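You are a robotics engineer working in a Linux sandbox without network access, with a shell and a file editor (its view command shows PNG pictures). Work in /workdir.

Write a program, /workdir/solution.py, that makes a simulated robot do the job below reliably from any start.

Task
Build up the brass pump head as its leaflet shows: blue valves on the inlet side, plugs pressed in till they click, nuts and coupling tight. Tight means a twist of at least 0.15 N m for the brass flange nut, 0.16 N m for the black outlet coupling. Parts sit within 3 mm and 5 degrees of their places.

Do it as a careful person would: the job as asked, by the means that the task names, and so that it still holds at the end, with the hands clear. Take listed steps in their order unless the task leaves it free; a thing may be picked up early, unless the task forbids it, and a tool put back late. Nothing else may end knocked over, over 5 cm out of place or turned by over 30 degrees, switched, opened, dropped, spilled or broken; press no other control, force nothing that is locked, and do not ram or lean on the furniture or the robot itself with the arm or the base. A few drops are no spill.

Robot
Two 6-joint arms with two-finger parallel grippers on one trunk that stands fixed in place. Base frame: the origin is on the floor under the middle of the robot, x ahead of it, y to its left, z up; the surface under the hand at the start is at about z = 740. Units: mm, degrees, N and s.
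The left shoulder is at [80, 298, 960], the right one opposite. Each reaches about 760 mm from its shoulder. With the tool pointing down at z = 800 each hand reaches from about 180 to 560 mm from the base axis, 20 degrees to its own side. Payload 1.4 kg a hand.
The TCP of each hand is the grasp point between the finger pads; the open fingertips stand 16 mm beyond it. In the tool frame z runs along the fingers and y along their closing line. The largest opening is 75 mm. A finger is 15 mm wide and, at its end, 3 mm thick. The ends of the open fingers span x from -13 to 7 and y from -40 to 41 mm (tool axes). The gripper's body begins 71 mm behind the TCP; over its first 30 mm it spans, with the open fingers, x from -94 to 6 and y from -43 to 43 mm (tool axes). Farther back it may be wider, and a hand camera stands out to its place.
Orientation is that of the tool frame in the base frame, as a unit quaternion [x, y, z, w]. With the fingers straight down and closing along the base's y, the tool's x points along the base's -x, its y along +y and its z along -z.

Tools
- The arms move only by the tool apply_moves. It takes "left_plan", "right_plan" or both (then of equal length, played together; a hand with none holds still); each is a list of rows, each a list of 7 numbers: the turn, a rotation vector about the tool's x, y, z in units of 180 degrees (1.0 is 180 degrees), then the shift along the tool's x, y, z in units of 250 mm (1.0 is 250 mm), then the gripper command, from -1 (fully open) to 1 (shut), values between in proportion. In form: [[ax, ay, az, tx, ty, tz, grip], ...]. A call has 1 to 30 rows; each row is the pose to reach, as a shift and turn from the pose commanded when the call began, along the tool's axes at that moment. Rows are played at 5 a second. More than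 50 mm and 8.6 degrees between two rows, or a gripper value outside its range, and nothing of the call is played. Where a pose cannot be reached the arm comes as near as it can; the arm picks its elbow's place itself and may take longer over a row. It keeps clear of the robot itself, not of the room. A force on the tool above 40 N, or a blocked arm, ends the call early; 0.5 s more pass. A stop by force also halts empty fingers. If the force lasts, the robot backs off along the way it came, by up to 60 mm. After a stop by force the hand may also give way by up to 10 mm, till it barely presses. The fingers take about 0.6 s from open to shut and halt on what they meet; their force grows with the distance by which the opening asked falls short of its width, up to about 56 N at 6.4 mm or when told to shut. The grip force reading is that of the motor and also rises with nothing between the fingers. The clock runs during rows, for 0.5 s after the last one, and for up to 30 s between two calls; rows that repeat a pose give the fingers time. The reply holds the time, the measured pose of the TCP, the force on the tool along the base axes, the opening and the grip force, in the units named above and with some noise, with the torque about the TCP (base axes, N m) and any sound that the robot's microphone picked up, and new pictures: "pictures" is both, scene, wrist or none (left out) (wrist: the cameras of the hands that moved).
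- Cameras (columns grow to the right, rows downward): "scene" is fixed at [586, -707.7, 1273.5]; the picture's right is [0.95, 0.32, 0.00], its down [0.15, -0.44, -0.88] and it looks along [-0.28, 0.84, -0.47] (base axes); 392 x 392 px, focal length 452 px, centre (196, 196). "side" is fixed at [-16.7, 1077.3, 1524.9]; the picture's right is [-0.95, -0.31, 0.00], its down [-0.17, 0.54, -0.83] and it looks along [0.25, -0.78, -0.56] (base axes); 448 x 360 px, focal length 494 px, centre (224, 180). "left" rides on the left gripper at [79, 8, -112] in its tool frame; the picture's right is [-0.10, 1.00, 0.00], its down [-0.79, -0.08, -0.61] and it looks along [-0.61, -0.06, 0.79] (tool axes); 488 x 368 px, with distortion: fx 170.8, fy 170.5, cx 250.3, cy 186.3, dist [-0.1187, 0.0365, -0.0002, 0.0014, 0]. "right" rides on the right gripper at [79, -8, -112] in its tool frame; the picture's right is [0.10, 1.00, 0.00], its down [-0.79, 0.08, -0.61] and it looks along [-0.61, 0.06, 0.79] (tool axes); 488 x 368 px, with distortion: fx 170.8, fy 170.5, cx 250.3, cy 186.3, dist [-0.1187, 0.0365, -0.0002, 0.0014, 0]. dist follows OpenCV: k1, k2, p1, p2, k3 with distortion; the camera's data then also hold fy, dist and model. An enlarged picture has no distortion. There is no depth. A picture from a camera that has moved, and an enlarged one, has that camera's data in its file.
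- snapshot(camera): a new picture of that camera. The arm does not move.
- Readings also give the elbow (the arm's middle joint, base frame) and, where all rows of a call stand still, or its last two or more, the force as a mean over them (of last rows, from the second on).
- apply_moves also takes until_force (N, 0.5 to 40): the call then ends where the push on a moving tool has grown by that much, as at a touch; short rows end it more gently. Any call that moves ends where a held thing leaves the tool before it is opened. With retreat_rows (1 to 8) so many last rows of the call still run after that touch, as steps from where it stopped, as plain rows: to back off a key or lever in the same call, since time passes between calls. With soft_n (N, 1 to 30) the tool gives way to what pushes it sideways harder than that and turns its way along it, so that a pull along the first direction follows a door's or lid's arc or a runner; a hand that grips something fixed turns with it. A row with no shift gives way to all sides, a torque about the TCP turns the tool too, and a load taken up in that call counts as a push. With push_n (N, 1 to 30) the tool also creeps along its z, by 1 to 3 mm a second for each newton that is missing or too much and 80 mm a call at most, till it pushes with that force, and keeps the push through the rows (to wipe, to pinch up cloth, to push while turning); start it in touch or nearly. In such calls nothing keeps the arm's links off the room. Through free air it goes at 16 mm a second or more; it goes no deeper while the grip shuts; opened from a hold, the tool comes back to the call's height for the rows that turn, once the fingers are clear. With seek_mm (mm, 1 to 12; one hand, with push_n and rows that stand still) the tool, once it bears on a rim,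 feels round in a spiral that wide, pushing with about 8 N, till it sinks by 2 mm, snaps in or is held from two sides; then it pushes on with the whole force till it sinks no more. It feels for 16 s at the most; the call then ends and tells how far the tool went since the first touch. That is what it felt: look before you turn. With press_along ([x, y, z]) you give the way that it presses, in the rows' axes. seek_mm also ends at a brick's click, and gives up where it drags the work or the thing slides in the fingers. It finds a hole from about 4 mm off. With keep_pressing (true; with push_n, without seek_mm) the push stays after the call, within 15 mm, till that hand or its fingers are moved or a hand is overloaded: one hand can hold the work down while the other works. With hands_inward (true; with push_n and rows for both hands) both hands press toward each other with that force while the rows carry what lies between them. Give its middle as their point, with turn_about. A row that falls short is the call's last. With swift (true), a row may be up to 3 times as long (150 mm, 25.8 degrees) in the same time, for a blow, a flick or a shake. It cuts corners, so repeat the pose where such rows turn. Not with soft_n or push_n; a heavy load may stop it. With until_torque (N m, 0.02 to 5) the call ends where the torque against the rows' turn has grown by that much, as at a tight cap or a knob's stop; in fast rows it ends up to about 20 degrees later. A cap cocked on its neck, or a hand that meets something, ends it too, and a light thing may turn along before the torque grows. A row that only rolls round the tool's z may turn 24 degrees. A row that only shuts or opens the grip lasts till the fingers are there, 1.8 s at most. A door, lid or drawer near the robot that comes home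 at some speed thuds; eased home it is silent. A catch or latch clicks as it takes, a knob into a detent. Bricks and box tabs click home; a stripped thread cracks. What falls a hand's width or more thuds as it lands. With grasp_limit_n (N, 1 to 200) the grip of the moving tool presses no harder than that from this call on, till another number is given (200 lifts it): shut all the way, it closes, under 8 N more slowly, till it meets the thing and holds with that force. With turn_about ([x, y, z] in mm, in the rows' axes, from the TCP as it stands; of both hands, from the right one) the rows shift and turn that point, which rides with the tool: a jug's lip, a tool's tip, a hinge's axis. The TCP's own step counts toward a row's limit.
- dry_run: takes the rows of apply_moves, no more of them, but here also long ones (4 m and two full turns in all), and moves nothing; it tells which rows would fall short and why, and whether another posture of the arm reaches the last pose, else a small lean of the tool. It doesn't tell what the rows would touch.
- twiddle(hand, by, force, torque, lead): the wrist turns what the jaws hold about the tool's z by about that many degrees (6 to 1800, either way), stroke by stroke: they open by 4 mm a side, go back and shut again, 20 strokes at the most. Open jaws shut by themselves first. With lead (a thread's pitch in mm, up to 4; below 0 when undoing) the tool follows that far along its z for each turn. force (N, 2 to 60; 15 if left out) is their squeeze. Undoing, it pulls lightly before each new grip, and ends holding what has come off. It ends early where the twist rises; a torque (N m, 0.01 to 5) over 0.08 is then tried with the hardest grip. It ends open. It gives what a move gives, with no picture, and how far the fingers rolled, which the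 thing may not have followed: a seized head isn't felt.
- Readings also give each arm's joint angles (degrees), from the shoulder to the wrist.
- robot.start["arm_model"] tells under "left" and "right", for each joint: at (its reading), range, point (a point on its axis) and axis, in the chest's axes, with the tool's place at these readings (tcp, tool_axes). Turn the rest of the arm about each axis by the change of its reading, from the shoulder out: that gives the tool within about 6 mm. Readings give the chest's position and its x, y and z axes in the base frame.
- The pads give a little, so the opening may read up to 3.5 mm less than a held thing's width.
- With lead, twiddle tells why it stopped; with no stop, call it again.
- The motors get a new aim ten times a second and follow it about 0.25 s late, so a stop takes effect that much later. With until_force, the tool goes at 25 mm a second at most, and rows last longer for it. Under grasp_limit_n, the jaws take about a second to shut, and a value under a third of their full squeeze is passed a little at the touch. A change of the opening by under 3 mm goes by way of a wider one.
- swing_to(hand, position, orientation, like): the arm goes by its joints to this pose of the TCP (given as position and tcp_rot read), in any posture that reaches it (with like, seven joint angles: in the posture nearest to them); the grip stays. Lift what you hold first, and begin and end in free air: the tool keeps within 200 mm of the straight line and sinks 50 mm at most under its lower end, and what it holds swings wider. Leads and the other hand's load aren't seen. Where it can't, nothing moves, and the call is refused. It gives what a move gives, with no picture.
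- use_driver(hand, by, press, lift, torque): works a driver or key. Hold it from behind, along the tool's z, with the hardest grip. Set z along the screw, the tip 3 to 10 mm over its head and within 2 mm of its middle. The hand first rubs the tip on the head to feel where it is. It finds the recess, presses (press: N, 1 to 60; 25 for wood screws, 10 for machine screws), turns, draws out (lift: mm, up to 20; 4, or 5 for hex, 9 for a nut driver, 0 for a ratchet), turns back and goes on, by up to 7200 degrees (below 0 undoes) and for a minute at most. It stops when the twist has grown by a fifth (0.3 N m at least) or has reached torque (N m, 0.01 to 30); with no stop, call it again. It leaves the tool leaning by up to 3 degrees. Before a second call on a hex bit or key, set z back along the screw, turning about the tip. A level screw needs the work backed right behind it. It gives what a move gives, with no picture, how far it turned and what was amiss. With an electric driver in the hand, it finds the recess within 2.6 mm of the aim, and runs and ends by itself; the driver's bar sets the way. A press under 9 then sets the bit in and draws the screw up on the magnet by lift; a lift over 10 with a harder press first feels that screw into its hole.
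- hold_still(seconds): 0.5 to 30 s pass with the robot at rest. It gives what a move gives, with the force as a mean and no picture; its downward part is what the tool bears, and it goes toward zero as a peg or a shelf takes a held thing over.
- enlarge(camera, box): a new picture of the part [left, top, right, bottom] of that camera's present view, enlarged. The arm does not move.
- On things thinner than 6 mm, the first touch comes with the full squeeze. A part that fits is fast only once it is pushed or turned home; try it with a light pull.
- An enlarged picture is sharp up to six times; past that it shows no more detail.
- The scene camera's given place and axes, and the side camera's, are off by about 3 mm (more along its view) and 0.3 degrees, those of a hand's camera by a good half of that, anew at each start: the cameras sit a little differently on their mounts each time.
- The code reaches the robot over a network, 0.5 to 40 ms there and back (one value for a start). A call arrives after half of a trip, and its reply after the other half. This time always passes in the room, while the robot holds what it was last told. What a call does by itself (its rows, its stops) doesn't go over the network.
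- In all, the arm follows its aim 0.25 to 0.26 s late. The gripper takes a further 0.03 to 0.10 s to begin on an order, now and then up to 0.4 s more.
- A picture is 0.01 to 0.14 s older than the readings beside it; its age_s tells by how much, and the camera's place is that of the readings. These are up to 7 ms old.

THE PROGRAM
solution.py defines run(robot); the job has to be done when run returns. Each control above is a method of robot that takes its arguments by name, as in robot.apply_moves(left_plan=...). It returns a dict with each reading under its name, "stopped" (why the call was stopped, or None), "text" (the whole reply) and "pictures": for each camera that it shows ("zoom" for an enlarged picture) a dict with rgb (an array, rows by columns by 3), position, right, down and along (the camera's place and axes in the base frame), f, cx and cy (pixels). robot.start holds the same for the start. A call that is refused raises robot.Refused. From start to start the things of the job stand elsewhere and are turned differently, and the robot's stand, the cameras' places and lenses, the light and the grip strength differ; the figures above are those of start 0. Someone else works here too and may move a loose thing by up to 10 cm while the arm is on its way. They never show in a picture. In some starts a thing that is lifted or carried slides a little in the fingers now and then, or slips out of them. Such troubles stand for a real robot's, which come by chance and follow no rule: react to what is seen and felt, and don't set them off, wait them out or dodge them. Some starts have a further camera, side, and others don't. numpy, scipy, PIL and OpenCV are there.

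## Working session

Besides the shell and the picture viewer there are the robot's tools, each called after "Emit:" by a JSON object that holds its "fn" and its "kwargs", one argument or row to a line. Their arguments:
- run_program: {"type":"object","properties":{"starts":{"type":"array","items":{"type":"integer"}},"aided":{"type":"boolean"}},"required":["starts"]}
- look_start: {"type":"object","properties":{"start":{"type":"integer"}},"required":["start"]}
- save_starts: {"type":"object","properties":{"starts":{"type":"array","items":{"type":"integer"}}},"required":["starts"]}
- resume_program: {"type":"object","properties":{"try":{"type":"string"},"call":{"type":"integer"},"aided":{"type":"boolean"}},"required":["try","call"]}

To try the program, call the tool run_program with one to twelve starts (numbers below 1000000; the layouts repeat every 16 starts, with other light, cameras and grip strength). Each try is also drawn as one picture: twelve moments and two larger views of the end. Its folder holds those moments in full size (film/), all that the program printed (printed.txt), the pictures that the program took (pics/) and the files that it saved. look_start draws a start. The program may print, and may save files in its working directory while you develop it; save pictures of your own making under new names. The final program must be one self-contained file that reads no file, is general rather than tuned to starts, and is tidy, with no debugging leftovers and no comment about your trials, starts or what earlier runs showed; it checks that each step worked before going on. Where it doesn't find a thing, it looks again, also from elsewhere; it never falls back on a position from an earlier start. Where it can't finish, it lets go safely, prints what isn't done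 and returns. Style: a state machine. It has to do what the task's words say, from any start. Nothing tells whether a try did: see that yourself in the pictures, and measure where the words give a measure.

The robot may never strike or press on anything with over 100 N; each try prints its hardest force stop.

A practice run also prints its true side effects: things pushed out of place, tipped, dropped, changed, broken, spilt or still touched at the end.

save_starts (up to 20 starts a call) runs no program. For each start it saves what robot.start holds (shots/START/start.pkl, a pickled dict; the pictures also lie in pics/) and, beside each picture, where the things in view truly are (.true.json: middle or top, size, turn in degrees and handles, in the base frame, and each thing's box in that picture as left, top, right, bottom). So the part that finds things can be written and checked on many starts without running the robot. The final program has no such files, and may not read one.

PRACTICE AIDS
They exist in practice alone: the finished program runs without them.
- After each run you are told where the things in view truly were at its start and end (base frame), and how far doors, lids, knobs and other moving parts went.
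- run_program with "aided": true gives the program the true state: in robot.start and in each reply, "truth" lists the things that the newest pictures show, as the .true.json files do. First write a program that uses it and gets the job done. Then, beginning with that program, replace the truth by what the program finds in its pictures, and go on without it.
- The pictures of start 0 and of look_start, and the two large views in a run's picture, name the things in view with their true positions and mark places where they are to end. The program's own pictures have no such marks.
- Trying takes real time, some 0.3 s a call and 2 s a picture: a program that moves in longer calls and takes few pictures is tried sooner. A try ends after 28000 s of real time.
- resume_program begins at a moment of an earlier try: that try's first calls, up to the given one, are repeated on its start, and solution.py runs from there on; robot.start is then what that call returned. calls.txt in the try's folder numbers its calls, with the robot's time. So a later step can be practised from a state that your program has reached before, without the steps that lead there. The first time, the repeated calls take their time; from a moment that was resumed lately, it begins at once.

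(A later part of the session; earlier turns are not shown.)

```bash
cd /workdir && sed -n 325,394p runs/025_start120/notes.txt | cut -c1-130; echo ......; sed -n 620,808p runs/025_start120/notes.txt | grep -v "trim\|plan None" | cut -c1-150
```

```text
[382 536s]   plan left 6.68 [-42. 64. 69. -1. 18. 13.] lean 50
[382 536s] APPROACH
[387 540s]   identify nut 0.75 [503.8 -154.6 746.8] tilt 0 heading 14
[387 540s]   plan left 5.62 [-46. 61. 74. -6. -0. -3.] lean 50
[387 540s] GRASP
[389 547s]   down [-1.14 1.15 -1.59]
[390 548s]   width 18.00
[392 550s]   held 0.60 [0.2 0.1 -0.3 1.7 0.2 -0.1]
[392 550s]     slid 0.60 [1.1 -1.7 -0.6 1.8 0.2 -0.1] 0.60
[392 550s] CARRY
[394 552s]   held 0.77 [0.1 -0.3 -0.1 0.1 -0.1 -0.1]
[394 552s]   sight 0.71 480 [-0.63 -1.17 0.46]
[396 554s]   held 0.76 [0.1 -0.2 -0.1 0.4 0.3 -0.1]
[396 554s]   trim [0.8 2.91 -0.] [-0.36 1.28 1.29 -1.44 -0.78 -0.39]
[397 556s]   trim [-0.57 0.31 -0.] [-0.21 0.78 0.1 -1.17 -0.87 -0.3]
[398 558s]   peck 0 [-1.21 0.25 -5.86] [1.59 -0.08] -0.00 -5.86
[401 561s]   seated 0.76 152 [0.32 0. 7.32]
[401 561s] ENGAGE
[401 561s]   strokes left [50. 32.02 -87.98] 6.31
[404 565s]   seated 0.81 154 [0.03 0. 7.55]
[406 569s]   start [0.4 -0. -1.4] 18.00
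[408 574s]   stroke 1 False 116.82 [0.3 -2.1 -1.6] 18.00 [-0.02 0.09 0.08]
[413 583s] MISHAP the fingers didn't close on the nut
[413 583s] RECOVER
[416 586s]   seated 0.80 149 [0.03 0.01 7.12]
[416 586s] ENGAGE
[416 586s]   strokes left [50. 32.02 -87.98] 6.31
[418 588s]   seated 0.78 159 [-0.01 -0.01 7.15]
[420 592s]   start [0.3 0.5 -5.3] 18.30
[422 597s]   stroke 3 False 235.37 [1.3 -0.6 -5.7] 18.30 [0.09 0.13 0.11]
[428 606s]   start [0.5 -0.3 -8.8] 22.00
[430 610s]   stroke 4 False 355.29 [1. -2.9 -9.] 22.00 [0.05 0.08 0.06]
[435 619s]   start [0.4 -0.8 -3.8] 20.50
[437 624s]   stroke 5 False 475.43 [0.9 -2.4 -4.3] 20.10 [0.06 0.08 0.07]
[441 630s]   sight 0.70 446 [0.69 0.04 1.19]
[441 630s]   seated 0.76 169 [-0. -0.08 5.9]
[444 633s]   start [2.7 1.7 0.9] 20.10
[446 638s]   stroke 6 False 596.01 [1.2 -5.9 0.3] 18.30 [0.04 0.06 0.06]
[451 647s]    >> apply_moves stopped in row 1 (left hand): the held thing left the tool; the commanded pose is now the measured on
[452 648s] MISHAP the left arm was stopped: stopped in row 1 (left hand): the held thing left the tool; the commanded pose is now 
[452 648s] RECOVER
[455 650s]   seated 0.81 142 [0.07 -0.02 5.43]
[455 650s] ENGAGE
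[455 650s]   strokes left [50. 32.02 -87.98] 6.31
[457 652s]   seated 0.80 167 [0.03 -0.07 5.53]
[460 656s]   start [0.6 0.3 -2.7] 18.30
[462 661s]   stroke 8 False 715.47 [1.2 -2.7 -2.8] 18.30 [0.05 0.1 0.12]
[468 670s] MISHAP the fingers didn't close on the nut
[468 670s] RECOVER
[471 672s]   seated 0.79 161 [0.01 -0.01 5.13]
[471 672s] ENGAGE
[471 672s]   strokes left [50. 32.02 -87.98] 6.32
[473 675s]   seated 0.79 155 [-0.01 -0.11 5.07]
[475 678s]   start [-1. -0.1 -3.1] 18.00
[477 683s]   stroke 10 False 835.89 [1.5 -0.9 -2.6] 18.00 [0.04 0.14 0.11]
[480 689s]   sight 0.70 444 [0.87 -0.34 0.85]
[480 689s]   seated 0.79 158 [-0.04 -0.13 4.67]
[482 691s]   start [2.9 1.1 -0.3] 18.30
[484 696s]   stroke 11 False 954.98 [0.7 -5.1 -0.6] 18.00 [0.02 0.05 0.09]
[489 704s]   start [1.7 0.3 3.7] 18.00
[491 709s]   stroke 12 False 1075.87 [0.6 -3.8 3.3] 18.00 [0.04 0.13 0.14]
[496 717s]   start [2.1 0.5 1.1] 18.00
[498 722s]   stroke 13 False 1195.79 [0.8 -4.1 1.6] 18.00 [0.07 0.13 0.08]
[503 730s] MISHAP the fingers didn't close on the nut
[503 730s] RECOVER
[507 734s]   seated 0.79 126 [0. -0.03 3.4]
[507 734s] ENGAGE
[507 734s]   strokes left [50. 32.02 -87.98] 6.31
[509 736s]   seated 0.78 165 [0.04 -0.05 3.38]
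[511 739s]   start [0.6 0. -4.7] 18.30
......
[851 1313s]   width 21.10
[853 1315s]   held 0.54 [0.6 0. 0.4 -0.7 -0.5 0.]
[853 1315s]     slid 0.54 [2.3 0.7 -0.4 -1. -0.6 0.] 0.54
[853 1315s] SET_DOWN
[853 1315s]   spot [416.32 273.91 763.78] 39.55 lean 9.20 tilt 90.00
[856 1322s]   set [1.36 0.09 1.76]
[859 1325s] SEARCH
[863 1327s]   identify nut 0.77 [414.5 273.8 751.1] tilt 100 heading -178
[863 1327s] CHOOSE nut (27.0, -76.0)
[863 1327s]   plan left 8.84 [-7. 27. 156. -52. -8. -9.] lean 50
[863 1327s] APPROACH
[867 1334s]   identify nut 0.78 [410.7 274.1 749.6] tilt 97 heading -178
[867 1334s]   plan left 7.63 [-7. 26. 157. -53. -8. -8.] lean 50
[867 1334s] GRASP
[869 1340s]   down [-0.8 -0.11 0.18]
[870 1342s] MISHAP the fingers didn't close on the nut
[870 1342s] RECOVER
[871 1343s] SEARCH
[875 1345s]   identify nut 0.81 [496.5 298.5 746.9] tilt 180 heading 164
[875 1345s] CHOOSE nut (27.0, -76.0)
[875 1345s]   plan left 46.84 [5. 34. 134. -37. 15. 11.] lean 50
[875 1345s] APPROACH
[879 1352s]   identify nut 0.82 [494.4 299. 746.7] tilt 180 heading 163
[879 1352s]   plan left 46.31 [5. 34. 134. -37. 16. 12.] lean 50
[879 1352s] GRASP
[880 1357s]   down [0.14 -1.53 1.21]
[881 1358s]   width 20.80
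[883 1360s]   held 0.40 [0.3 0.5 0.5 -1.2 3.3 -0.1]
[883 1360s]     slid 0.53 [-2.8 0.7 1.4 -1.2 -1.7 0.7] 0.50
[883 1360s] SET_DOWN
[883 1360s]   spot [421.25 283.8 765.2] 43.42 lean 29.70 tilt 101.85
[886 1368s]   set [-0.8 -1.92 0.86]
[888 1371s] SEARCH
[892 1374s]   identify nut 0.78 [410.2 275.4 750.7] tilt 97 heading -120
[892 1374s] CHOOSE nut (27.0, -76.0)
[892 1374s]   plan left 8.17 [-29. 39. 126. 13. -37. 90.] lean 36
[892 1374s] APPROACH
[896 1384s]   identify nut 0.61 [412.5 274.9 751.2] tilt 98 heading -122
[896 1384s]   plan left 7.54 [-28. 39. 126. 12. -37. 92.] lean 36
[896 1384s] GRASP
[897 1390s]   down [0.71 -1.81 0.69]
[898 1391s]   width 20.80
[900 1393s]   held 0.24 [0.1 0.2 0.3 -0.8 -0.5 -0.1]
[900 1393s]     slid 0.53 [1.8 -0.4 2. -0.6 1.2 -0.1] 0.53
[900 1393s] SET_DOWN
[900 1393s]   spot [371.1 109.79 758.47] 4.03 lean 50.84 tilt 11.89
[903 1402s]   set [-2.7 3.24 -1.45]
[905 1405s] SEARCH
[909 1407s]   identify jetter 0.47 [386.9 -17.4 746.5] tilt 107 heading -121
[910 1407s]   identify nut 0.79 [379.2 107.1 746.9] tilt 0 heading 1
[910 1407s] CHOOSE nut (27.0, -76.0)
[910 1407s]   plan left 6.08 [-24. 25. 139. -19. 21. 25.] lean 40
[910 1407s] APPROACH
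[914 1414s]   identify jetter 0.54 [387.4 -22. 742.9] tilt 94 heading -123
[915 1414s]   identify nut 0.81 [377.7 108.8 746.7] tilt 0 heading 0
[915 1414s]   plan left 5.60 [-24. 25. 139. -18. 22. 27.] lean 40
[915 1414s] GRASP
[916 1420s]   down [0.82 -0.79 1.37]
[917 1421s]   width 17.70
[919 1423s]   held 0.70 [0.1 -0.1 -0.2 0.1 0.4 -0.1]
[919 1423s]     slid 0.70 [0.8 -1.4 -0.7 0.2 0.4 -0.1] 0.70
[919 1423s] CARRY
[921 1426s]   held 0.81 [0. -0.3 -0.2 -0. 0. 0.]
[921 1426s]   sight 0.70 406 [-0.2 -1.31 -0.58]
[923 1428s]   held 0.81 [0.2 -0.2 -0.1 0. -0. -0.1]
[929 1439s]   peck 0 [-1.49 -0.64 -5.17] [0.62 -0.59] -0.00 -5.17
[933 1442s]   seated 0.78 155 [-0.23 -0.14 7.38]
[933 1442s] ENGAGE
[933 1442s]   strokes left [40. 6.88 -53.12] 7.44
[936 1445s]   seated 0.78 156 [-0.25 -0.13 7.43]
[938 1449s]   start [-0.5 0.4 -1.8] 18.00
[939 1451s]   stroke 1 False 22.84 [0.3 0.7 -2.1] 18.00 [-0.01 -0.16 0.1]
[944 1457s]   start [1.1 0.1 2.4] 18.00
[945 1460s]   stroke 2 False 82.17 [1.8 -1.7 2.6] 18.00 [0.02 -0.01 0.1]
[949 1466s]   start [0.6 -0.4 0.4] 18.00
[950 1468s]   stroke 3 False 141.87 [1.5 -1.6 0.5] 18.00 [0.03 0.05 0.1]
[954 1474s]   start [0. -0.2 1.5] 18.00
[955 1477s]   stroke 4 False 202.28 [1.1 -1.3 1.4] 18.00 [0.02 0. 0.12]
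[960 1484s]   start [-0.7 -0.7 0.6] 18.00
[961 1487s]   stroke 5 False 262.93 [0.9 -0.1 0.6] 18.00 [-0.03 -0.04 0.11]
[965 1492s]   seated 0.81 162 [0.11 0.09 6.39]
[966 1493s]   start [1.4 -0.9 3.] 18.00
[967 1496s]   stroke 6 False 322.02 [1.6 -2.1 2.7] 17.70 [0. -0.06 0.08]
[971 1501s]   start [1. -0.4 1.7] 18.00
[972 1504s]   stroke 7 False 382.21 [1.6 -2. 1.7] 18.00 [0.04 0.01 0.1]
[977 1510s]   start [0.6 -0.9 0.2] 18.00
[978 1512s]   stroke 8 False 442.32 [1.4 -1.6 0.4] 18.00 [0.06 0.03 0.11]
[982 1518s]   start [1.9 -0.8 2.9] 17.70
[983 1521s]   stroke 9 False 502.43 [1.9 -2.9 2.5] 17.70 [0.01 0. 0.12]
[988 1528s]   start [1.1 -1.4 2.6] 17.70
[989 1530s]   stroke 10 False 562.11 [1.5 -2.5 2.4] 17.70 [-0.01 -0.01 0.14]
[993 1535s]   seated 0.80 160 [0.1 0.06 5.31]
[994 1536s]   start [0.9 0.4 0.6] 18.00
[995 1539s]   stroke 11 False 623.38 [1.6 -1.6 0.7] 18.00 [0. 0.03 0.13]
[998 1544s]   start [0.3 -0.7 1.] 18.00
[999 1546s]   stroke 12 False 682.53 [1.3 -1.2 0.7] 18.00 [0.02 0.02 0.08]
[1004 1553s]   start [0.4 -0.1 1.2] 18.00
[1005 1555s]   stroke 13 False 742.79 [1.5 -1.4 1.2] 18.00 [0.07 -0.04 0.16]
[1009 1562s]    >> apply_moves stopped in row 1 (left hand): the held thing left the tool; the commanded pose is now the measured one
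[1010 1563s]    >> swing_to stopped (left hand): the held thing left the tool; the commanded pose is now the measured one
[1010 1563s] MISHAP the left arm was stopped: stopped in row 1 (left hand): the held thing left the tool; the commanded pose is now the measured one
[1010 1563s] RECOVER
[1014 1566s]   seated 0.78 145 [-0.03 -0.05 4.61]
[1014 1566s] ENGAGE
[1014 1566s]   strokes left [40. 6.88 -53.12] 7.41
[1016 1568s]   seated 0.79 155 [0.03 0. 4.64]
[1018 1572s]   start [-1.4 -0.4 -2.] 18.30
[1019 1575s]   stroke 15 False 802.82 [-0.1 -0.2 -2.3] 18.00 [-0.04 0.02 0.09]
[1023 1580s]   seated 0.80 170 [0.13 0.11 4.5]
[1024 1581s]   start [-0.5 -0.8 -1.5] 18.30
[1025 1584s]   stroke 16 False 862.93 [0.6 -0.7 -1.8] 18.00 [-0.02 0.06 0.12]
[1030 1590s]   start [0.5 -0.2 -0.7] 18.00
[1031 1593s]   stroke 17 False 922.52 [1. -1.5 -1.2] 18.00 [-0.03 0. 0.11]
[1035 1599s]   start [-0.4 -0.9 -0.5] 18.30
[1036 1601s]   stroke 18 False 982.48 [0.7 -0.7 -0.7] 18.00 [-0.02 0.01 0.11]
[1040 1607s]   start [-0.3 -0.9 -0.6] 18.00
[1041 1610s]   stroke 19 False 1041.92 [0.6 -1. -0.9] 18.00 [-0.07 0.05 0.09]
[1046 1617s]   start [-0.2 -0.1 -2.1] 18.00
[1047 1620s]   stroke 20 False 1102.02 [0.7 -0.9 -1.9] 18.00 [0.01 0.01 0.1]
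[1051 1624s]   seated 0.78 170 [0.12 0.02 3.43]
[1053 1626s]   start [0.1 0.2 -1.2] 18.00
[1054 1629s]   stroke 21 False 1162.27 [0.9 -0.4 -1.6] 18.00 [-0.01 -0.02 0.11]
[1059 1635s]   start [-0.7 -0.2 -2.3] 18.00
[1060 1638s]   stroke 22 False 1222.15 [0.2 -0.4 -2.8] 18.00 [0.01 0.04 0.11]
[1064 1644s]   start [-0.9 -0.1 -1.5] 18.30
[1065 1647s]   stroke 23 False 1282.41 [0.4 -0.3 -1.8] 18.00 [0.01 -0.07 0.12]
[1070 1654s]   start [-0.5 0.1 -2.1] 18.00
[1071 1656s]   stroke 24 False 1342.81 [0.4 0.2 -2.4] 18.00 [-0.07 -0.08 0.09]
[1075 1662s]   start [0. 0.4 -1.3] 18.00
[1076 1665s]   stroke 25 False 1402.13 [0.8 -0.7 -1.6] 18.00 [-0.01 0.05 0.13]
[1080 1670s]   seated 0.78 171 [0.13 0.07 2.39]
[1083 1672s]   start [-1.1 -1. -0.5] 18.00
[1084 1675s]   stroke 26 False 1461.68 [0.4 0.1 -1.1] 18.00 [-0.04 0.02 0.12]
[1088 1680s]   start [-0.5 -1.5 -1.6] 18.30
[1089 1684s]   stroke 27 False 1522.16 [1. -0.6 -1.9] 18.00 [-0.07 0.04 0.1]
[1095 1691s]   start [-0.3 0.7 -0.8] 18.00
[1096 1693s]   stroke 28 False 1581.65 [0.5 0.5 -1.5] 18.00 [-0.03 -0.02 0.09]
[1100 1699s]   start [-0.2 -1. -1.2] 18.00
[1101 1702s]   stroke 29 False 1641.36 [1.3 -1. -1.4] 18.00 [-0.02 0.01 0.12]
[1104 1707s]   start [-0.3 -0.6 -2.1] 18.00
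[1105 1710s]   stroke 30 False 1701.13 [0.8 -1. -2.4] 18.00 [0. 0.05 0.11]
[1109 1714s]   seated 0.78 162 [0.16 0.09 1.38]
[1110 1716s]   start [-0.1 0.1 -1.5] 18.00
[1111 1718s]   stroke 31 False 1761.47 [0.9 -0.1 -2.1] 18.00 [0. -0.02 0.08]
[1116 1724s]   start [0.1 -0.1 -1.3] 18.00
[1117 1727s]   stroke 32 False 1821.39 [0.9 -0.5 -1.9] 18.00 [-0.02 0.02 0.11]
[1121 1733s]   start [-1.2 -1.1 -1.8] 18.30
[1122 1736s]   stroke 33 False 1881.16 [0.5 0.2 -2.1] 18.00 [-0.03 -0.01 0.11]
[1126 1742s]   start [-0.5 -0.6 -2.2] 18.00
[1127 1744s]   stroke 34 False 1941.00 [0.5 -0.7 -2.6] 18.00 [-0.06 0.07 0.09]
[1132 1751s]   start [-1.6 -0.8 -2.9] 18.00
[1133 1753s]   stroke 35 False 1985.88 [-1. 0.1 -3.5] 18.00 [0.01 -0.03 0.13]
[1136 1757s] CHOOSE nut (27.0, 76.0)
[1136 1757s] SURVEY
[1173 1796s]   identify coupling 0.54 [750.9 -131.4 756.1] tilt 94 heading -38
[1173 1796s]   parts [0, 0, 0, 0, 1, 1, 1] [547.31 95.63 740.]
[1173 1796s] CHOOSE nut (27.0, 76.0)
[1173 1796s] SURVEY
[1177 1803s]   identify cover 0.50 [390.5 -161.7 748.3] tilt 13 heading 45
[1181 1806s]   identify coupling 0.52 [750. -132.2 755.2] tilt 95 heading -38
[1209 1838s]   identify red valve 0.52 [175.9 292.8 750.7] tilt 89 heading -42
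[1211 1838s]   parts [0, 0, 0, 0, 1, 1, 1] [547.31 95.63 740.]
[1211 1838s] CHOOSE nut (27.0, 76.0)
[1211 1838s] SURVEY
[1241 1878s]   identify coupling 0.50 [750. -129.5 758.8] tilt 100 heading -37
[1246 1882s]   parts [0, 0, 0, 0, 1, 1, 1] [547.31 95.63 740.]
[1246 1882s] CHOOSE nut (27.0, 76.0)
[1246 1882s] FINISH
```

```bash
cd /workdir && cat src/h_plan.py src/i_skills.py
```

```text
# ----------------------------------------------------------------------------------------------
# Planning: poses of the tool are tried by the hundred, and rated for reach and room
# ----------------------------------------------------------------------------------------------

PAD = Pose((0, 0, TIP - 5))    # the point between the fingertips that is put on a part
HOVER = 45.0
LEANS = np.array([-36, -24, -12, 0, 10, 20, 30, 40, 50]) * DEG
HEEL = np.array([-7, 0, TIP])    # the back corner of the fingertips
ARCHES = [size * DEG * np.array(arch) for size in (0, 3, 6, 10, 15, 20, 27, 35)
          for arch in ((0, -1, 0, 1, 0, 0), (0, -0.6, -0.8, 1.1, 0, 0), (0, 0.2, -1.5, 0.8, 0, 0))][2:]


def tool_turn(heading, lean, side=0.0):
    """The fingers point down, but for a lean towards the heading and one across it."""
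    return spin(Z, heading) @ spin(X, side + 0 * lean) @ spin(Y, math.pi - lean)


def dip(lean):
    """How far the fingertips reach below the pad's point."""
    return 7 * abs(np.sin(lean)) + 5 * np.cos(lean)


def upright_grip(kind, heading, lean):
    """The tool's pose on an upright part, counted from the middle of its base."""
    return Pose(np.multiply.outer(kind.tip + dip(lean), Z)) @ tool_turn(heading, lean) @ PAD.inv


def grips(part):
    """Poses in which the tool can take a part, with a cost for each."""
    kind = part.kind
    if kind is COVERS:
        heading, lean, side, along = combinations(part.heading + np.array([-90, 90]) * DEG, LEANS[1:-1],
                                                  np.array([0, -7, 7, -14, 14, -20, 20]) * DEG, (0, -22, 22))
        turned, pads = tool_turn(heading, lean, side), part.pose @ (kind.shape.middle + np.outer(along, Y))
        closing = turned.R[:, :, 1]
        askew = np.arcsin(abs(closing @ part.pose.up))
        sunk = np.minimum(pads[:, 2] - MAT_Z - 0.8 - dip(lean) - 25 * abs(np.sin(side)), 5)
        bite = dip(lean) + 4 + sunk - 15 * np.sin(askew)
        cost = 3 * lean ** 2 + 8 * askew + abs(along) / 15 + np.maximum(7 - bite, 0)
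        tools = Pose(pads - sunk[:, None] * (Z - closing * closing[:, 2:])) @ turned @ PAD.inv
        return tools, np.where((bite > 2.5) & (askew < 24 * DEG), cost, np.inf)
    sides = 2 if part.lying else kind.sides
    heading, lean = combinations(part.heading * (sides != ROUND) + np.arange(sides) * 2 * math.pi / sides, LEANS)
    if part.lying:
        point = part.pose @ (Z * min(kind.tip + 7, kind.shape.height - 4))
        height = np.maximum(point[2], MAT_Z + 2 + dip(lean))
    else:
        point = part.middle
        height = point[2] - kind.shape.middle[2] + dip(lean) + (kind.tip if part.upright else max(3, kind.shape.height - 17))
    return Pose(point * (X + Y) + np.outer(height, Z)) @ tool_turn(heading, lean) @ PAD.inv, abs(lean)


def slides(kind, held):
    """Where a part may have got to between the fingers: guesses, each with its covariance."""
    if kind is not COVERS:
        return [(held, spread_about(held, PAD, [3, 0.6, 3], [0.7, 6, 0.7]))]
    pivot = Pose(held @ kind.shape.middle, held.R)
    guesses = [pivot @ spin(axis, angle * DEG) @ pivot.inv @ held for axis, angle in ((X, 0), (X, -12), (X, 12), (Y, -24), (Y, 24))]
    return [(guess, spread_about(guess, pivot, [0.8, 4, 4], [4, 4, 1.2])) for guess in guesses]


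def way_off(tools):
    """How fingers leave what is between them: along their pads, upwards, and outwards near the stand."""
    way = Z + np.multiply.outer(np.clip((STAND_FRONT + 50 - tools.p[..., 0]) / 55, 0, 1), X)
    return way - tools.R[..., 1] * (way * tools.R[..., 1]).sum(-1, keepdims=True)


def posture_cost(q):
    """Grows towards the ends of the joints' ranges, and above all as the arm comes straight."""
    cost = (2 * np.exp(-slack(q).clip(0) / (6 * DEG)) + 3 * np.exp((35 * DEG - q[..., ELBOW]) / (12 * DEG))
            + q[..., SIDE] ** 2)
    return np.where((slack(q) > 2.5 * DEG) & (q[..., ELBOW] > 33 * DEG), cost, np.inf)


def rate(bench, arm, tools, opening, rises, but=None, way=Z):
    """The cost of each pose in a stack, also when it is raised along way; inf where it can't be had."""
    q = np.array([arm.calibration.joints(tools.shifted(rise * way)) for rise in rises])
    cost = posture_cost(q).max(0)
    for level in q:
        k = np.flatnonzero(np.isfinite(cost))
        if len(k):
            centres, radii = arm_balls(arm, level[k], opening)
            known, clutter, mat = bench.gaps(centres, radii, but)
            clutter += 12 * (but is not None and but.kind is COVERS)    # its rack may be touched
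            nearest = np.minimum(np.minimum(known, clutter).clip(-5), np.where(radii > 4, mat, FAR).clip(0))
            cost[k] += (np.sqrt(radii) * np.exp(-nearest / (2 + radii / 8))).sum(1) / 3
            cost[k[(np.minimum(known, mat) < 0.3 + radii / 8).any(1) | ~allowed(arm, level[k], opening)]] = np.inf
    return cost


def best_landing(bench, arm, kind, tools, rise, extra=0.0):
    """Of these poses for letting go of a part, the best and its cost."""
    cost = rate(bench, arm, tools, kind.width + 10, (0, rise / 2, rise)) + extra
    cost += 0.2 * abs(arm.calibration.joints(tools)[:, ROLL]) + 0.5 * (math.pi - tools.tilt)
    return tools[cost.argmin()], cost.min()


def best_seating(bench, arm, kind, held, place):
    """The tool's best pose with a held part at its seat, and the cost."""
    sides = 2 if kind is COVERS else ROUND
    tools = bench.seat(kind, place) @ spin(Z, np.arange(sides) * 2 * math.pi / sides) @ held.inv
    deepest = kind.seat - 1.5 if kind is PLUGS else kind.entered
    tool, cost = best_landing(bench, arm, kind, tools.shifted((deepest - kind.seat) * Z), kind.rim - deepest + 35)
    return tool.shifted((kind.seat - deepest) * Z), cost


def best_set_down(bench, arm, kind, held):
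    """The tool's best pose for standing a held part on the mat, or else for laying it there, and the cost."""
    spots = bench.free_spots(kind.widest / 2 + 28)
    if not len(spots):
        return None, math.inf
    handy = abs(norm((spots - arm.chain.foot)[:, :2], axis=1) - 360) + 0.4 * norm(spots - bench.head.p, axis=1)
    spot, heading, tilt, off = combinations(np.argsort(handy)[:40 if kind is COVERS else 12:2], np.arange(0, 360, 30) * DEG,
                                            np.array([0] if kind is COVERS else [0, -90, 90]) * DEG,
                                            [0] if kind is COVERS else np.linspace(-0.44, 0.44, 5))
    turned = tool_turn(heading, math.atan2(-held.up[0], -held.up[2]) + tilt + off * kind.toppling)
    fingertips = np.concatenate(gripper_pieces(kind.width)[:2]) + 2 * Z
    lowest = (turned @ np.r_[held @ kind.shape.corners, fingertips])[..., 2].min(1)
    tools = turned.shifted(spots[spot] - (turned @ held @ kind.shape.middle) * (X + Y) - np.outer(lowest, Z))
    top_outwards = ((turned @ held).up * unit(spots[spot] - arm.chain.foot)).sum(1)
    roomy = bench.room(tools @ kind.load(held)[:, :3]).min(1) > kind.widest / 2 + 10
    return best_landing(bench, arm, kind, tools, HOVER,
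                        np.where(roomy, 7 * abs(off) + (tilt != 0) * (40 + 3 * top_outwards), np.inf))


@dataclass
class Plan:
    arm: Arm
    part: Part
    tool: Pose
    opening: float
    cost: float
    track: np.ndarray = None    # where a dragged part is led, counted from where it is met

    @property
    def hover(self):
        return self.tool.shifted(HOVER * way_off(self.tool))


def plan_pick(bench, arms, part, onward, spurned):
    """The best way to take a part, or None.

    onward(arm, held) is the cost of what follows; poses like the spurned ones are avoided.
    """
    opening, plans = max(part.kind.width, part.kind.widest - 4) + 13, []
    tools, own_cost = grips(part)
    for tool in spurned:
        own_cost = own_cost + 5 * (norm(tools.twist_to(tool) * np.repeat([1, 1 / DEG], 3), axis=1) < 18)
    for arm in arms:
        cost = own_cost + rate(bench, arm, tools, opening, (0, 15, HOVER), part, way_off(tools))
        cost += 0.5 * np.sqrt(abs(arm.calibration.joints(tools.shifted(HOVER * Z)) - arm.q).max(1))
        tried = set()
        for k in np.argsort(cost)[:np.isfinite(cost).sum()]:
            held = tools[k].inv @ part.pose
            hold = tuple(np.round(held.up, 1))
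            if hold not in tried and len(tried) < 50 and all(cost[k] + 2 < plan.cost for plan in plans):
                tried.add(hold)
                plans.append(Plan(arm, part, tools[k], opening, cost[k] + onward(arm, held)))
    return cheapest(plans)


def cheapest(plans):
    return min((plan for plan in plans if math.isfinite(plan.cost)), key=lambda plan: plan.cost, default=None)


def trail(track, axis):
    """Points along a cover, for each point of a track along which it is dragged by one hole."""
    tail, points = track[0] - 112 * axis, []
    for hole in track:
        axis = unit(hole - tail)
        tail = hole - 112 * axis
        points.append(hole - np.outer(np.linspace(0, 2 * STUD_Y, 9), axis))
    return np.array(points)


def plan_drag(bench, arms, part):
    """How a fingertip in one of its holes can drag a cover to where it can be taken; or None."""
    share, plans = np.linspace(0, 1, 13), []
    for end, ahead, aside in zip(*combinations((-1, 1), (70, 120, 170), (-75, -40, 0, 40, 75))):
        axis, hole = unit(end * part.pose.R[:, 1] * (X + Y)), part.pose @ (0, end * STUD_Y, 8)
        track = np.outer(share, ahead * axis) + np.outer(share ** 3, aside * np.cross(Z, axis))
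        swept = trail(hole + track, axis)
        tight = (bench.room(swept, part) - 16).clip(-20, 0)
        before, after = np.maximum(STAND_FRONT + 58 - swept[[0, -1], 4, 0], 0)
        cost = ahead / 100 - tight.mean() * 4 - tight[-1].sum() / 3 + after / 3 + 20 * (after > before)
        for arm, heading in zip(*combinations(arms, np.array([-90, -30, 0, 30, 90]) * DEG)) if cost < 45 else ():
            tool = Pose(hole) @ tool_turn(heading, -22 * DEG) @ Pose(-HEEL)
            reach = rate(bench, arm, tool.shifted(track), 0, (0, HOVER), part, way_off(tool)).max()
            plans.append(Plan(arm, part, tool, 0, cost + reach / 2 + heading ** 2, track))
    return cheapest(plans)


def plan_rake(bench, arms, part):
    """How the fingers, laid aslant over a part that is too far off, can rake it nearer; or None."""
    top, plans = np.r_[part.middle[:2], (part.pose @ part.kind.shape.corners)[:, 2].max()], []
    hand, swing, slant, lean, beyond = combinations((-1, 1), np.arange(-36, 37, 9) * DEG, np.arange(45, 63, 4) * DEG,
                                                    np.array([-10, 0, 10]) * DEG, (0, 0.35, 0.65))
    for arm, askew, length in zip(*combinations(arms, np.array([-25, 0, 25]) * DEG, (40, 60))):
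        outward = math.atan2(*(top - arm.chain.foot)[1::-1]) + askew
        way, along = spin(Z, outward) @ -X, np.linspace(0, length, 7)
        tools = (Pose(top - np.outer(beyond, part.kind.widest * way))
                 @ tool_turn(outward + swing + hand * math.pi / 2, lean, -hand * slant) @ Pose(-TIP * Z))
        tight = (bench.room(top + np.outer(along, way), part) - part.kind.widest / 2 - 6).clip(-20, 0)
        cost = (rate(bench, arm, tools, 0, along[::3], part, way) + rate(bench, arm, tools, 0, (HOVER,), part, way_off(tools))
                + 4 * (abs(askew) + abs(swing) + abs(lean)) - 10 * beyond - length / 10 - tight.sum())
        plans.append(Plan(arm, part, tools[cost.argmin()], 0, cost.min(), np.outer(along, way)))
    return cheapest(plans)


@dataclass
class Strokes:
    """How a part is screwed on: with this lean, from the first heading clockwise to the last."""
    arm: Arm
    kind: Kind
    lean: float
    first: float
    last: float
    cost: float

    def heading(self, tool):
        middle = (self.first + self.last) / 2
        return middle + wrap(math.atan2(-tool.R[0, 1], tool.R[1, 1]) - middle)

    def start(self, part):
        """The heading near the first at which the pads meet the part's flats."""
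        return self.first + 8 * DEG - (self.first + 8 * DEG - part.yaw) % (2 * math.pi / self.kind.sides)

    def tool(self, part, heading):
        return upright_grip(self.kind, heading, self.lean).shifted(part.p + 1.1 * Z)


def plan_strokes(bench, arms, kind, place):
    """The best strokes on a part at its place, or None."""
    base, plans = bench.seat(kind, place).p, []
    for arm in arms:
        headings = math.atan2(*(base - arm.chain.foot)[1::-1]) + np.arange(130, -131, -5) * DEG
        for lean in LEANS[LEANS >= 0]:
            tools = upright_grip(kind, headings, lean).shifted(base)
            cost = rate(bench, arm, tools, kind.widest + 9, (0, kind.entered - kind.seat, 30))
            for length in (6, 12, 18, 24, 36) if kind.sides == ROUND else (12, 24, 36):
                spans = np.lib.stride_tricks.sliding_window_view(cost, length + 1).mean(1)
                k = spans.argmin()
                plans.append(Strokes(arm, kind, lean, headings[k], headings[k + length],
                                     spans[k] + 2 * lean + 40 / length + 0.3 * arm.resting))
    return cheapest(plans)


def vantages(bench, arm, kind, place):
    """Poses of the tool from which its camera looks aslant at a place, the handiest first."""
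    heading, lean = combinations(np.arange(0, 360, 45) * DEG, np.array([0, 20, 40]) * DEG)
    tools = upright_grip(kind, heading + lean, lean).shifted(bench.seat(kind, place).p + (kind.rim - kind.seat + 32) * Z)
    cost = rate(bench, arm, tools, arm.width, (0,)) + 2 * abs(arm.calibration.joints(tools) - arm.q).max(1)
    return [tools[k] for k in np.argsort(cost)[:3] if math.isfinite(cost[k])]


def lookout(bench, arm, point):
    """The cost and the posture of looking down on a point of the mat from well above all things."""
    heading, lean, out = combinations(np.arange(-90, 91, 15) * DEG, np.arange(-10, 51, 10) * DEG, (0, 40, 80))
    outward = math.atan2(*(point - arm.chain.foot)[1::-1])
    tools = (Pose(point + np.outer(out, X)) @ tool_turn(outward + heading, lean)
             @ Pose(np.outer(-215 / np.cos(lean), Z) - 20 * X))
    behind = point - 35 * X
    cost = (rate(bench, arm, tools, OPEN, (0,)) / 4 + abs(lean) + 0.2 * abs(heading) + out / 100
            + 2 * np.isfinite(STAND.cast(behind, unit(tools @ arm.mount.p - behind))[0]))
    return cost.min() + norm(point - arm.chain.foot) / 2000, arm.calibration.joints(tools[cost.argmin()])


def travel(bench, arm, goal, load=NO_LOAD):
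    """Goes to a posture over the lowest arch that keeps clear."""
    share = np.linspace(0, 1, 41)[:, None]
    direct = arm.q + (goal - arm.q) * share ** 2 * (3 - 2 * share)
    best, least = None, -6.0
    for arch in ARCHES:
        path = np.clip(direct + arch * np.sin(math.pi * share).clip(0) ** 0.7, LOWEST + 2 * DEG, HIGHEST - 2 * DEG)
        gaps = np.min(bench.gaps(*arm_balls(arm, path, max(arm.width, arm.opening), load)), 0)
        spare = (gaps - np.minimum(np.minimum(gaps[0] + 80 * share, gaps[-1] + 80 - 80 * share) - 4, 16)).min()
        spare -= 4 * (not allowed(arm, path[3:-3], max(arm.width, arm.opening)).all())
        if spare > least:
            best, least = path, spare
        if spare >= 0:
            break
    if best is None:
        raise Mishap(f"the {arm.side} arm finds no clear way")
    arm.follow(best, rest=1)
# ----------------------------------------------------------------------------------------------
# Fine work with soft, sticky joints
# ----------------------------------------------------------------------------------------------


def landing_error(arm, held, goal, span):
    """By how much a held part would miss its goal if the shoulder alone lowered it.

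    Gives the miss in x, in y and by its heading at the distance span, and how it changes with each joint.
    """
    part = arm.tool @ held
    jacobian = arm.chain.jacobian(arm.q, held.p)
    sinking = np.eye(3) - np.outer(jacobian[:3, SHOULDER], Z) / jacobian[2, SHOULDER]
    return (np.r_[(sinking @ (part.p - goal.p))[:2], span * wrap(part.yaw - goal.yaw, math.pi)],
            np.r_[(sinking @ jacobian[:3])[:2], span * jacobian[5:]])


def trim(arm, held, goal, span, tolerance):
    """Steers a held part over its goal with the wrist; tells whether it got near.

    A joint that has come to rest jumps when it is nudged, so each one backs off and comes up anew.
    """
    joints = np.array([PITCH, SIDE, ROLL] if span else [PITCH, SIDE])
    lead = np.where(abs(arm.lead) > 0.45 * arm.friction, arm.lead, 0.8 * arm.friction)
    for turns_left in range(5, -1, -1):
        miss, change = landing_error(arm, held, goal, span)
        note("  trim", miss, np.degrees(arm.lead))
        if norm(miss) < tolerance or not turns_left or abs(lead[joints]).max() > 3 * DEG:
            break
        step = np.zeros(6)
        step[joints] = -np.linalg.lstsq(change[:, joints], miss, rcond=None)[0]
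        moved = abs(step) * norm(change, axis=0) > 0.5 * tolerance
        aim = np.where(moved, arm.balanced(arm.q + step) + lead, arm.eased)
        back = moved * (2 * lead + np.sign(lead) * (abs(step) + 1.0 * DEG))
        arm.play(aim - np.outer([1, 1, 0.3, 0.15, 0, 0], back))
        lead = np.where(moved, arm.lead, lead)
    return norm(miss) < 3


def sink(arm, point, depth):
    """Lowers a point of the tool by the shoulder alone, while friction holds the other joints."""
    start = arm.eased
    start[SHOULDER] = (arm.balanced(arm.q) + arm.friction)[SHOULDER]
    end = start.copy()
    end[SHOULDER] -= depth / arm.chain.jacobian(arm.q, point)[2, SHOULDER]
    arm.play(start + np.outer([0, 0.3, 0.6, 0.85, 1, 1], end - start))


def press(arm, point, most):
    """Presses down ever harder with a point of the tool, up to a force; tells whether something clicked."""
    for force in range(4, most + 1, 3):
        if not arm.clicked:
            with suppress(Mishap):    # far out, the robot takes this for a blocked arm
                arm.play(np.linspace(arm.aim, arm.bearing_down(arm.q, point, force), 4)[1:])
            note("  press", force, (arm.tool @ point)[2] - MAT_Z, arm.heard)
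    arm.play(np.linspace(arm.aim, arm.eased, 4)[1:])
    return arm.clicked


def bearing_along(arm, tools, point, force):
    """The aims that take the tool through a stack of poses while a point of it presses down."""
    path = arm.calibration.joints(tools)
    ways = np.clip(np.gradient(path, axis=0) / (0.15 * DEG), -1, 1) * (np.arange(6) != SHOULDER)
    return arm.bearing_down(path, point, force) + arm.chain.friction(path) * ways


def sway(arm, point, way):
    """Bears down lightly with a point of the tool, and urges it to and fro."""
    shifts = np.outer(np.r_[np.linspace(0, 12, 7), np.linspace(8, -10, 7), 0], way)
    arm.play(bearing_along(arm, arm.tool.shifted(shifts), point, 2))


def turned_about(tool, pivot, angle):
    """The tool turned clockwise about the upright through pivot."""
    return Pose(pivot) @ spin(Z, -angle) @ Pose(-pivot) @ tool


def stroke(arm, pivot, angle, pitch):
    """Screws on what the fingers hold by an angle, bearing down lightly; tells whether it resisted."""
    angles = np.linspace(0, angle, max(math.ceil(angle / (7.5 * DEG)), 1) + 1)
    tools = turned_about(arm.tool, pivot, angles).shifted(np.outer(-angles * pitch / (2 * math.pi), Z))
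    aims = bearing_along(arm, tools, arm.tool.inv @ pivot, 1.5)
    return any(arm.play(part, until_torque=0.3) or arm.torque[2] > 0.27
               for part in np.array_split(aims, math.ceil(len(aims) / 14)))


def wrench(arm, pivot, angle, torque):
    """Turns what the fingers hold in small steps, by an angle at most; tells whether it came to bear this torque."""
    lead = 3 * DEG
    for _ in range(80):
        before = arm.tool
        arm.play([arm.calibration.joints(turned_about(before, pivot, lead)) + BALANCE] * 2)
        note("  TW", angle / DEG, lead / DEG, arm.width, arm.torque[2], arm.tool.p[2] - pivot[2])
        angle += (arm.tool @ before.inv).yaw
        lead = min(lead + 0.5 * DEG, 5 * DEG)
        if arm.torque[2] >= torque or angle < 0:
            break
    return arm.torque[2] >= torque
```

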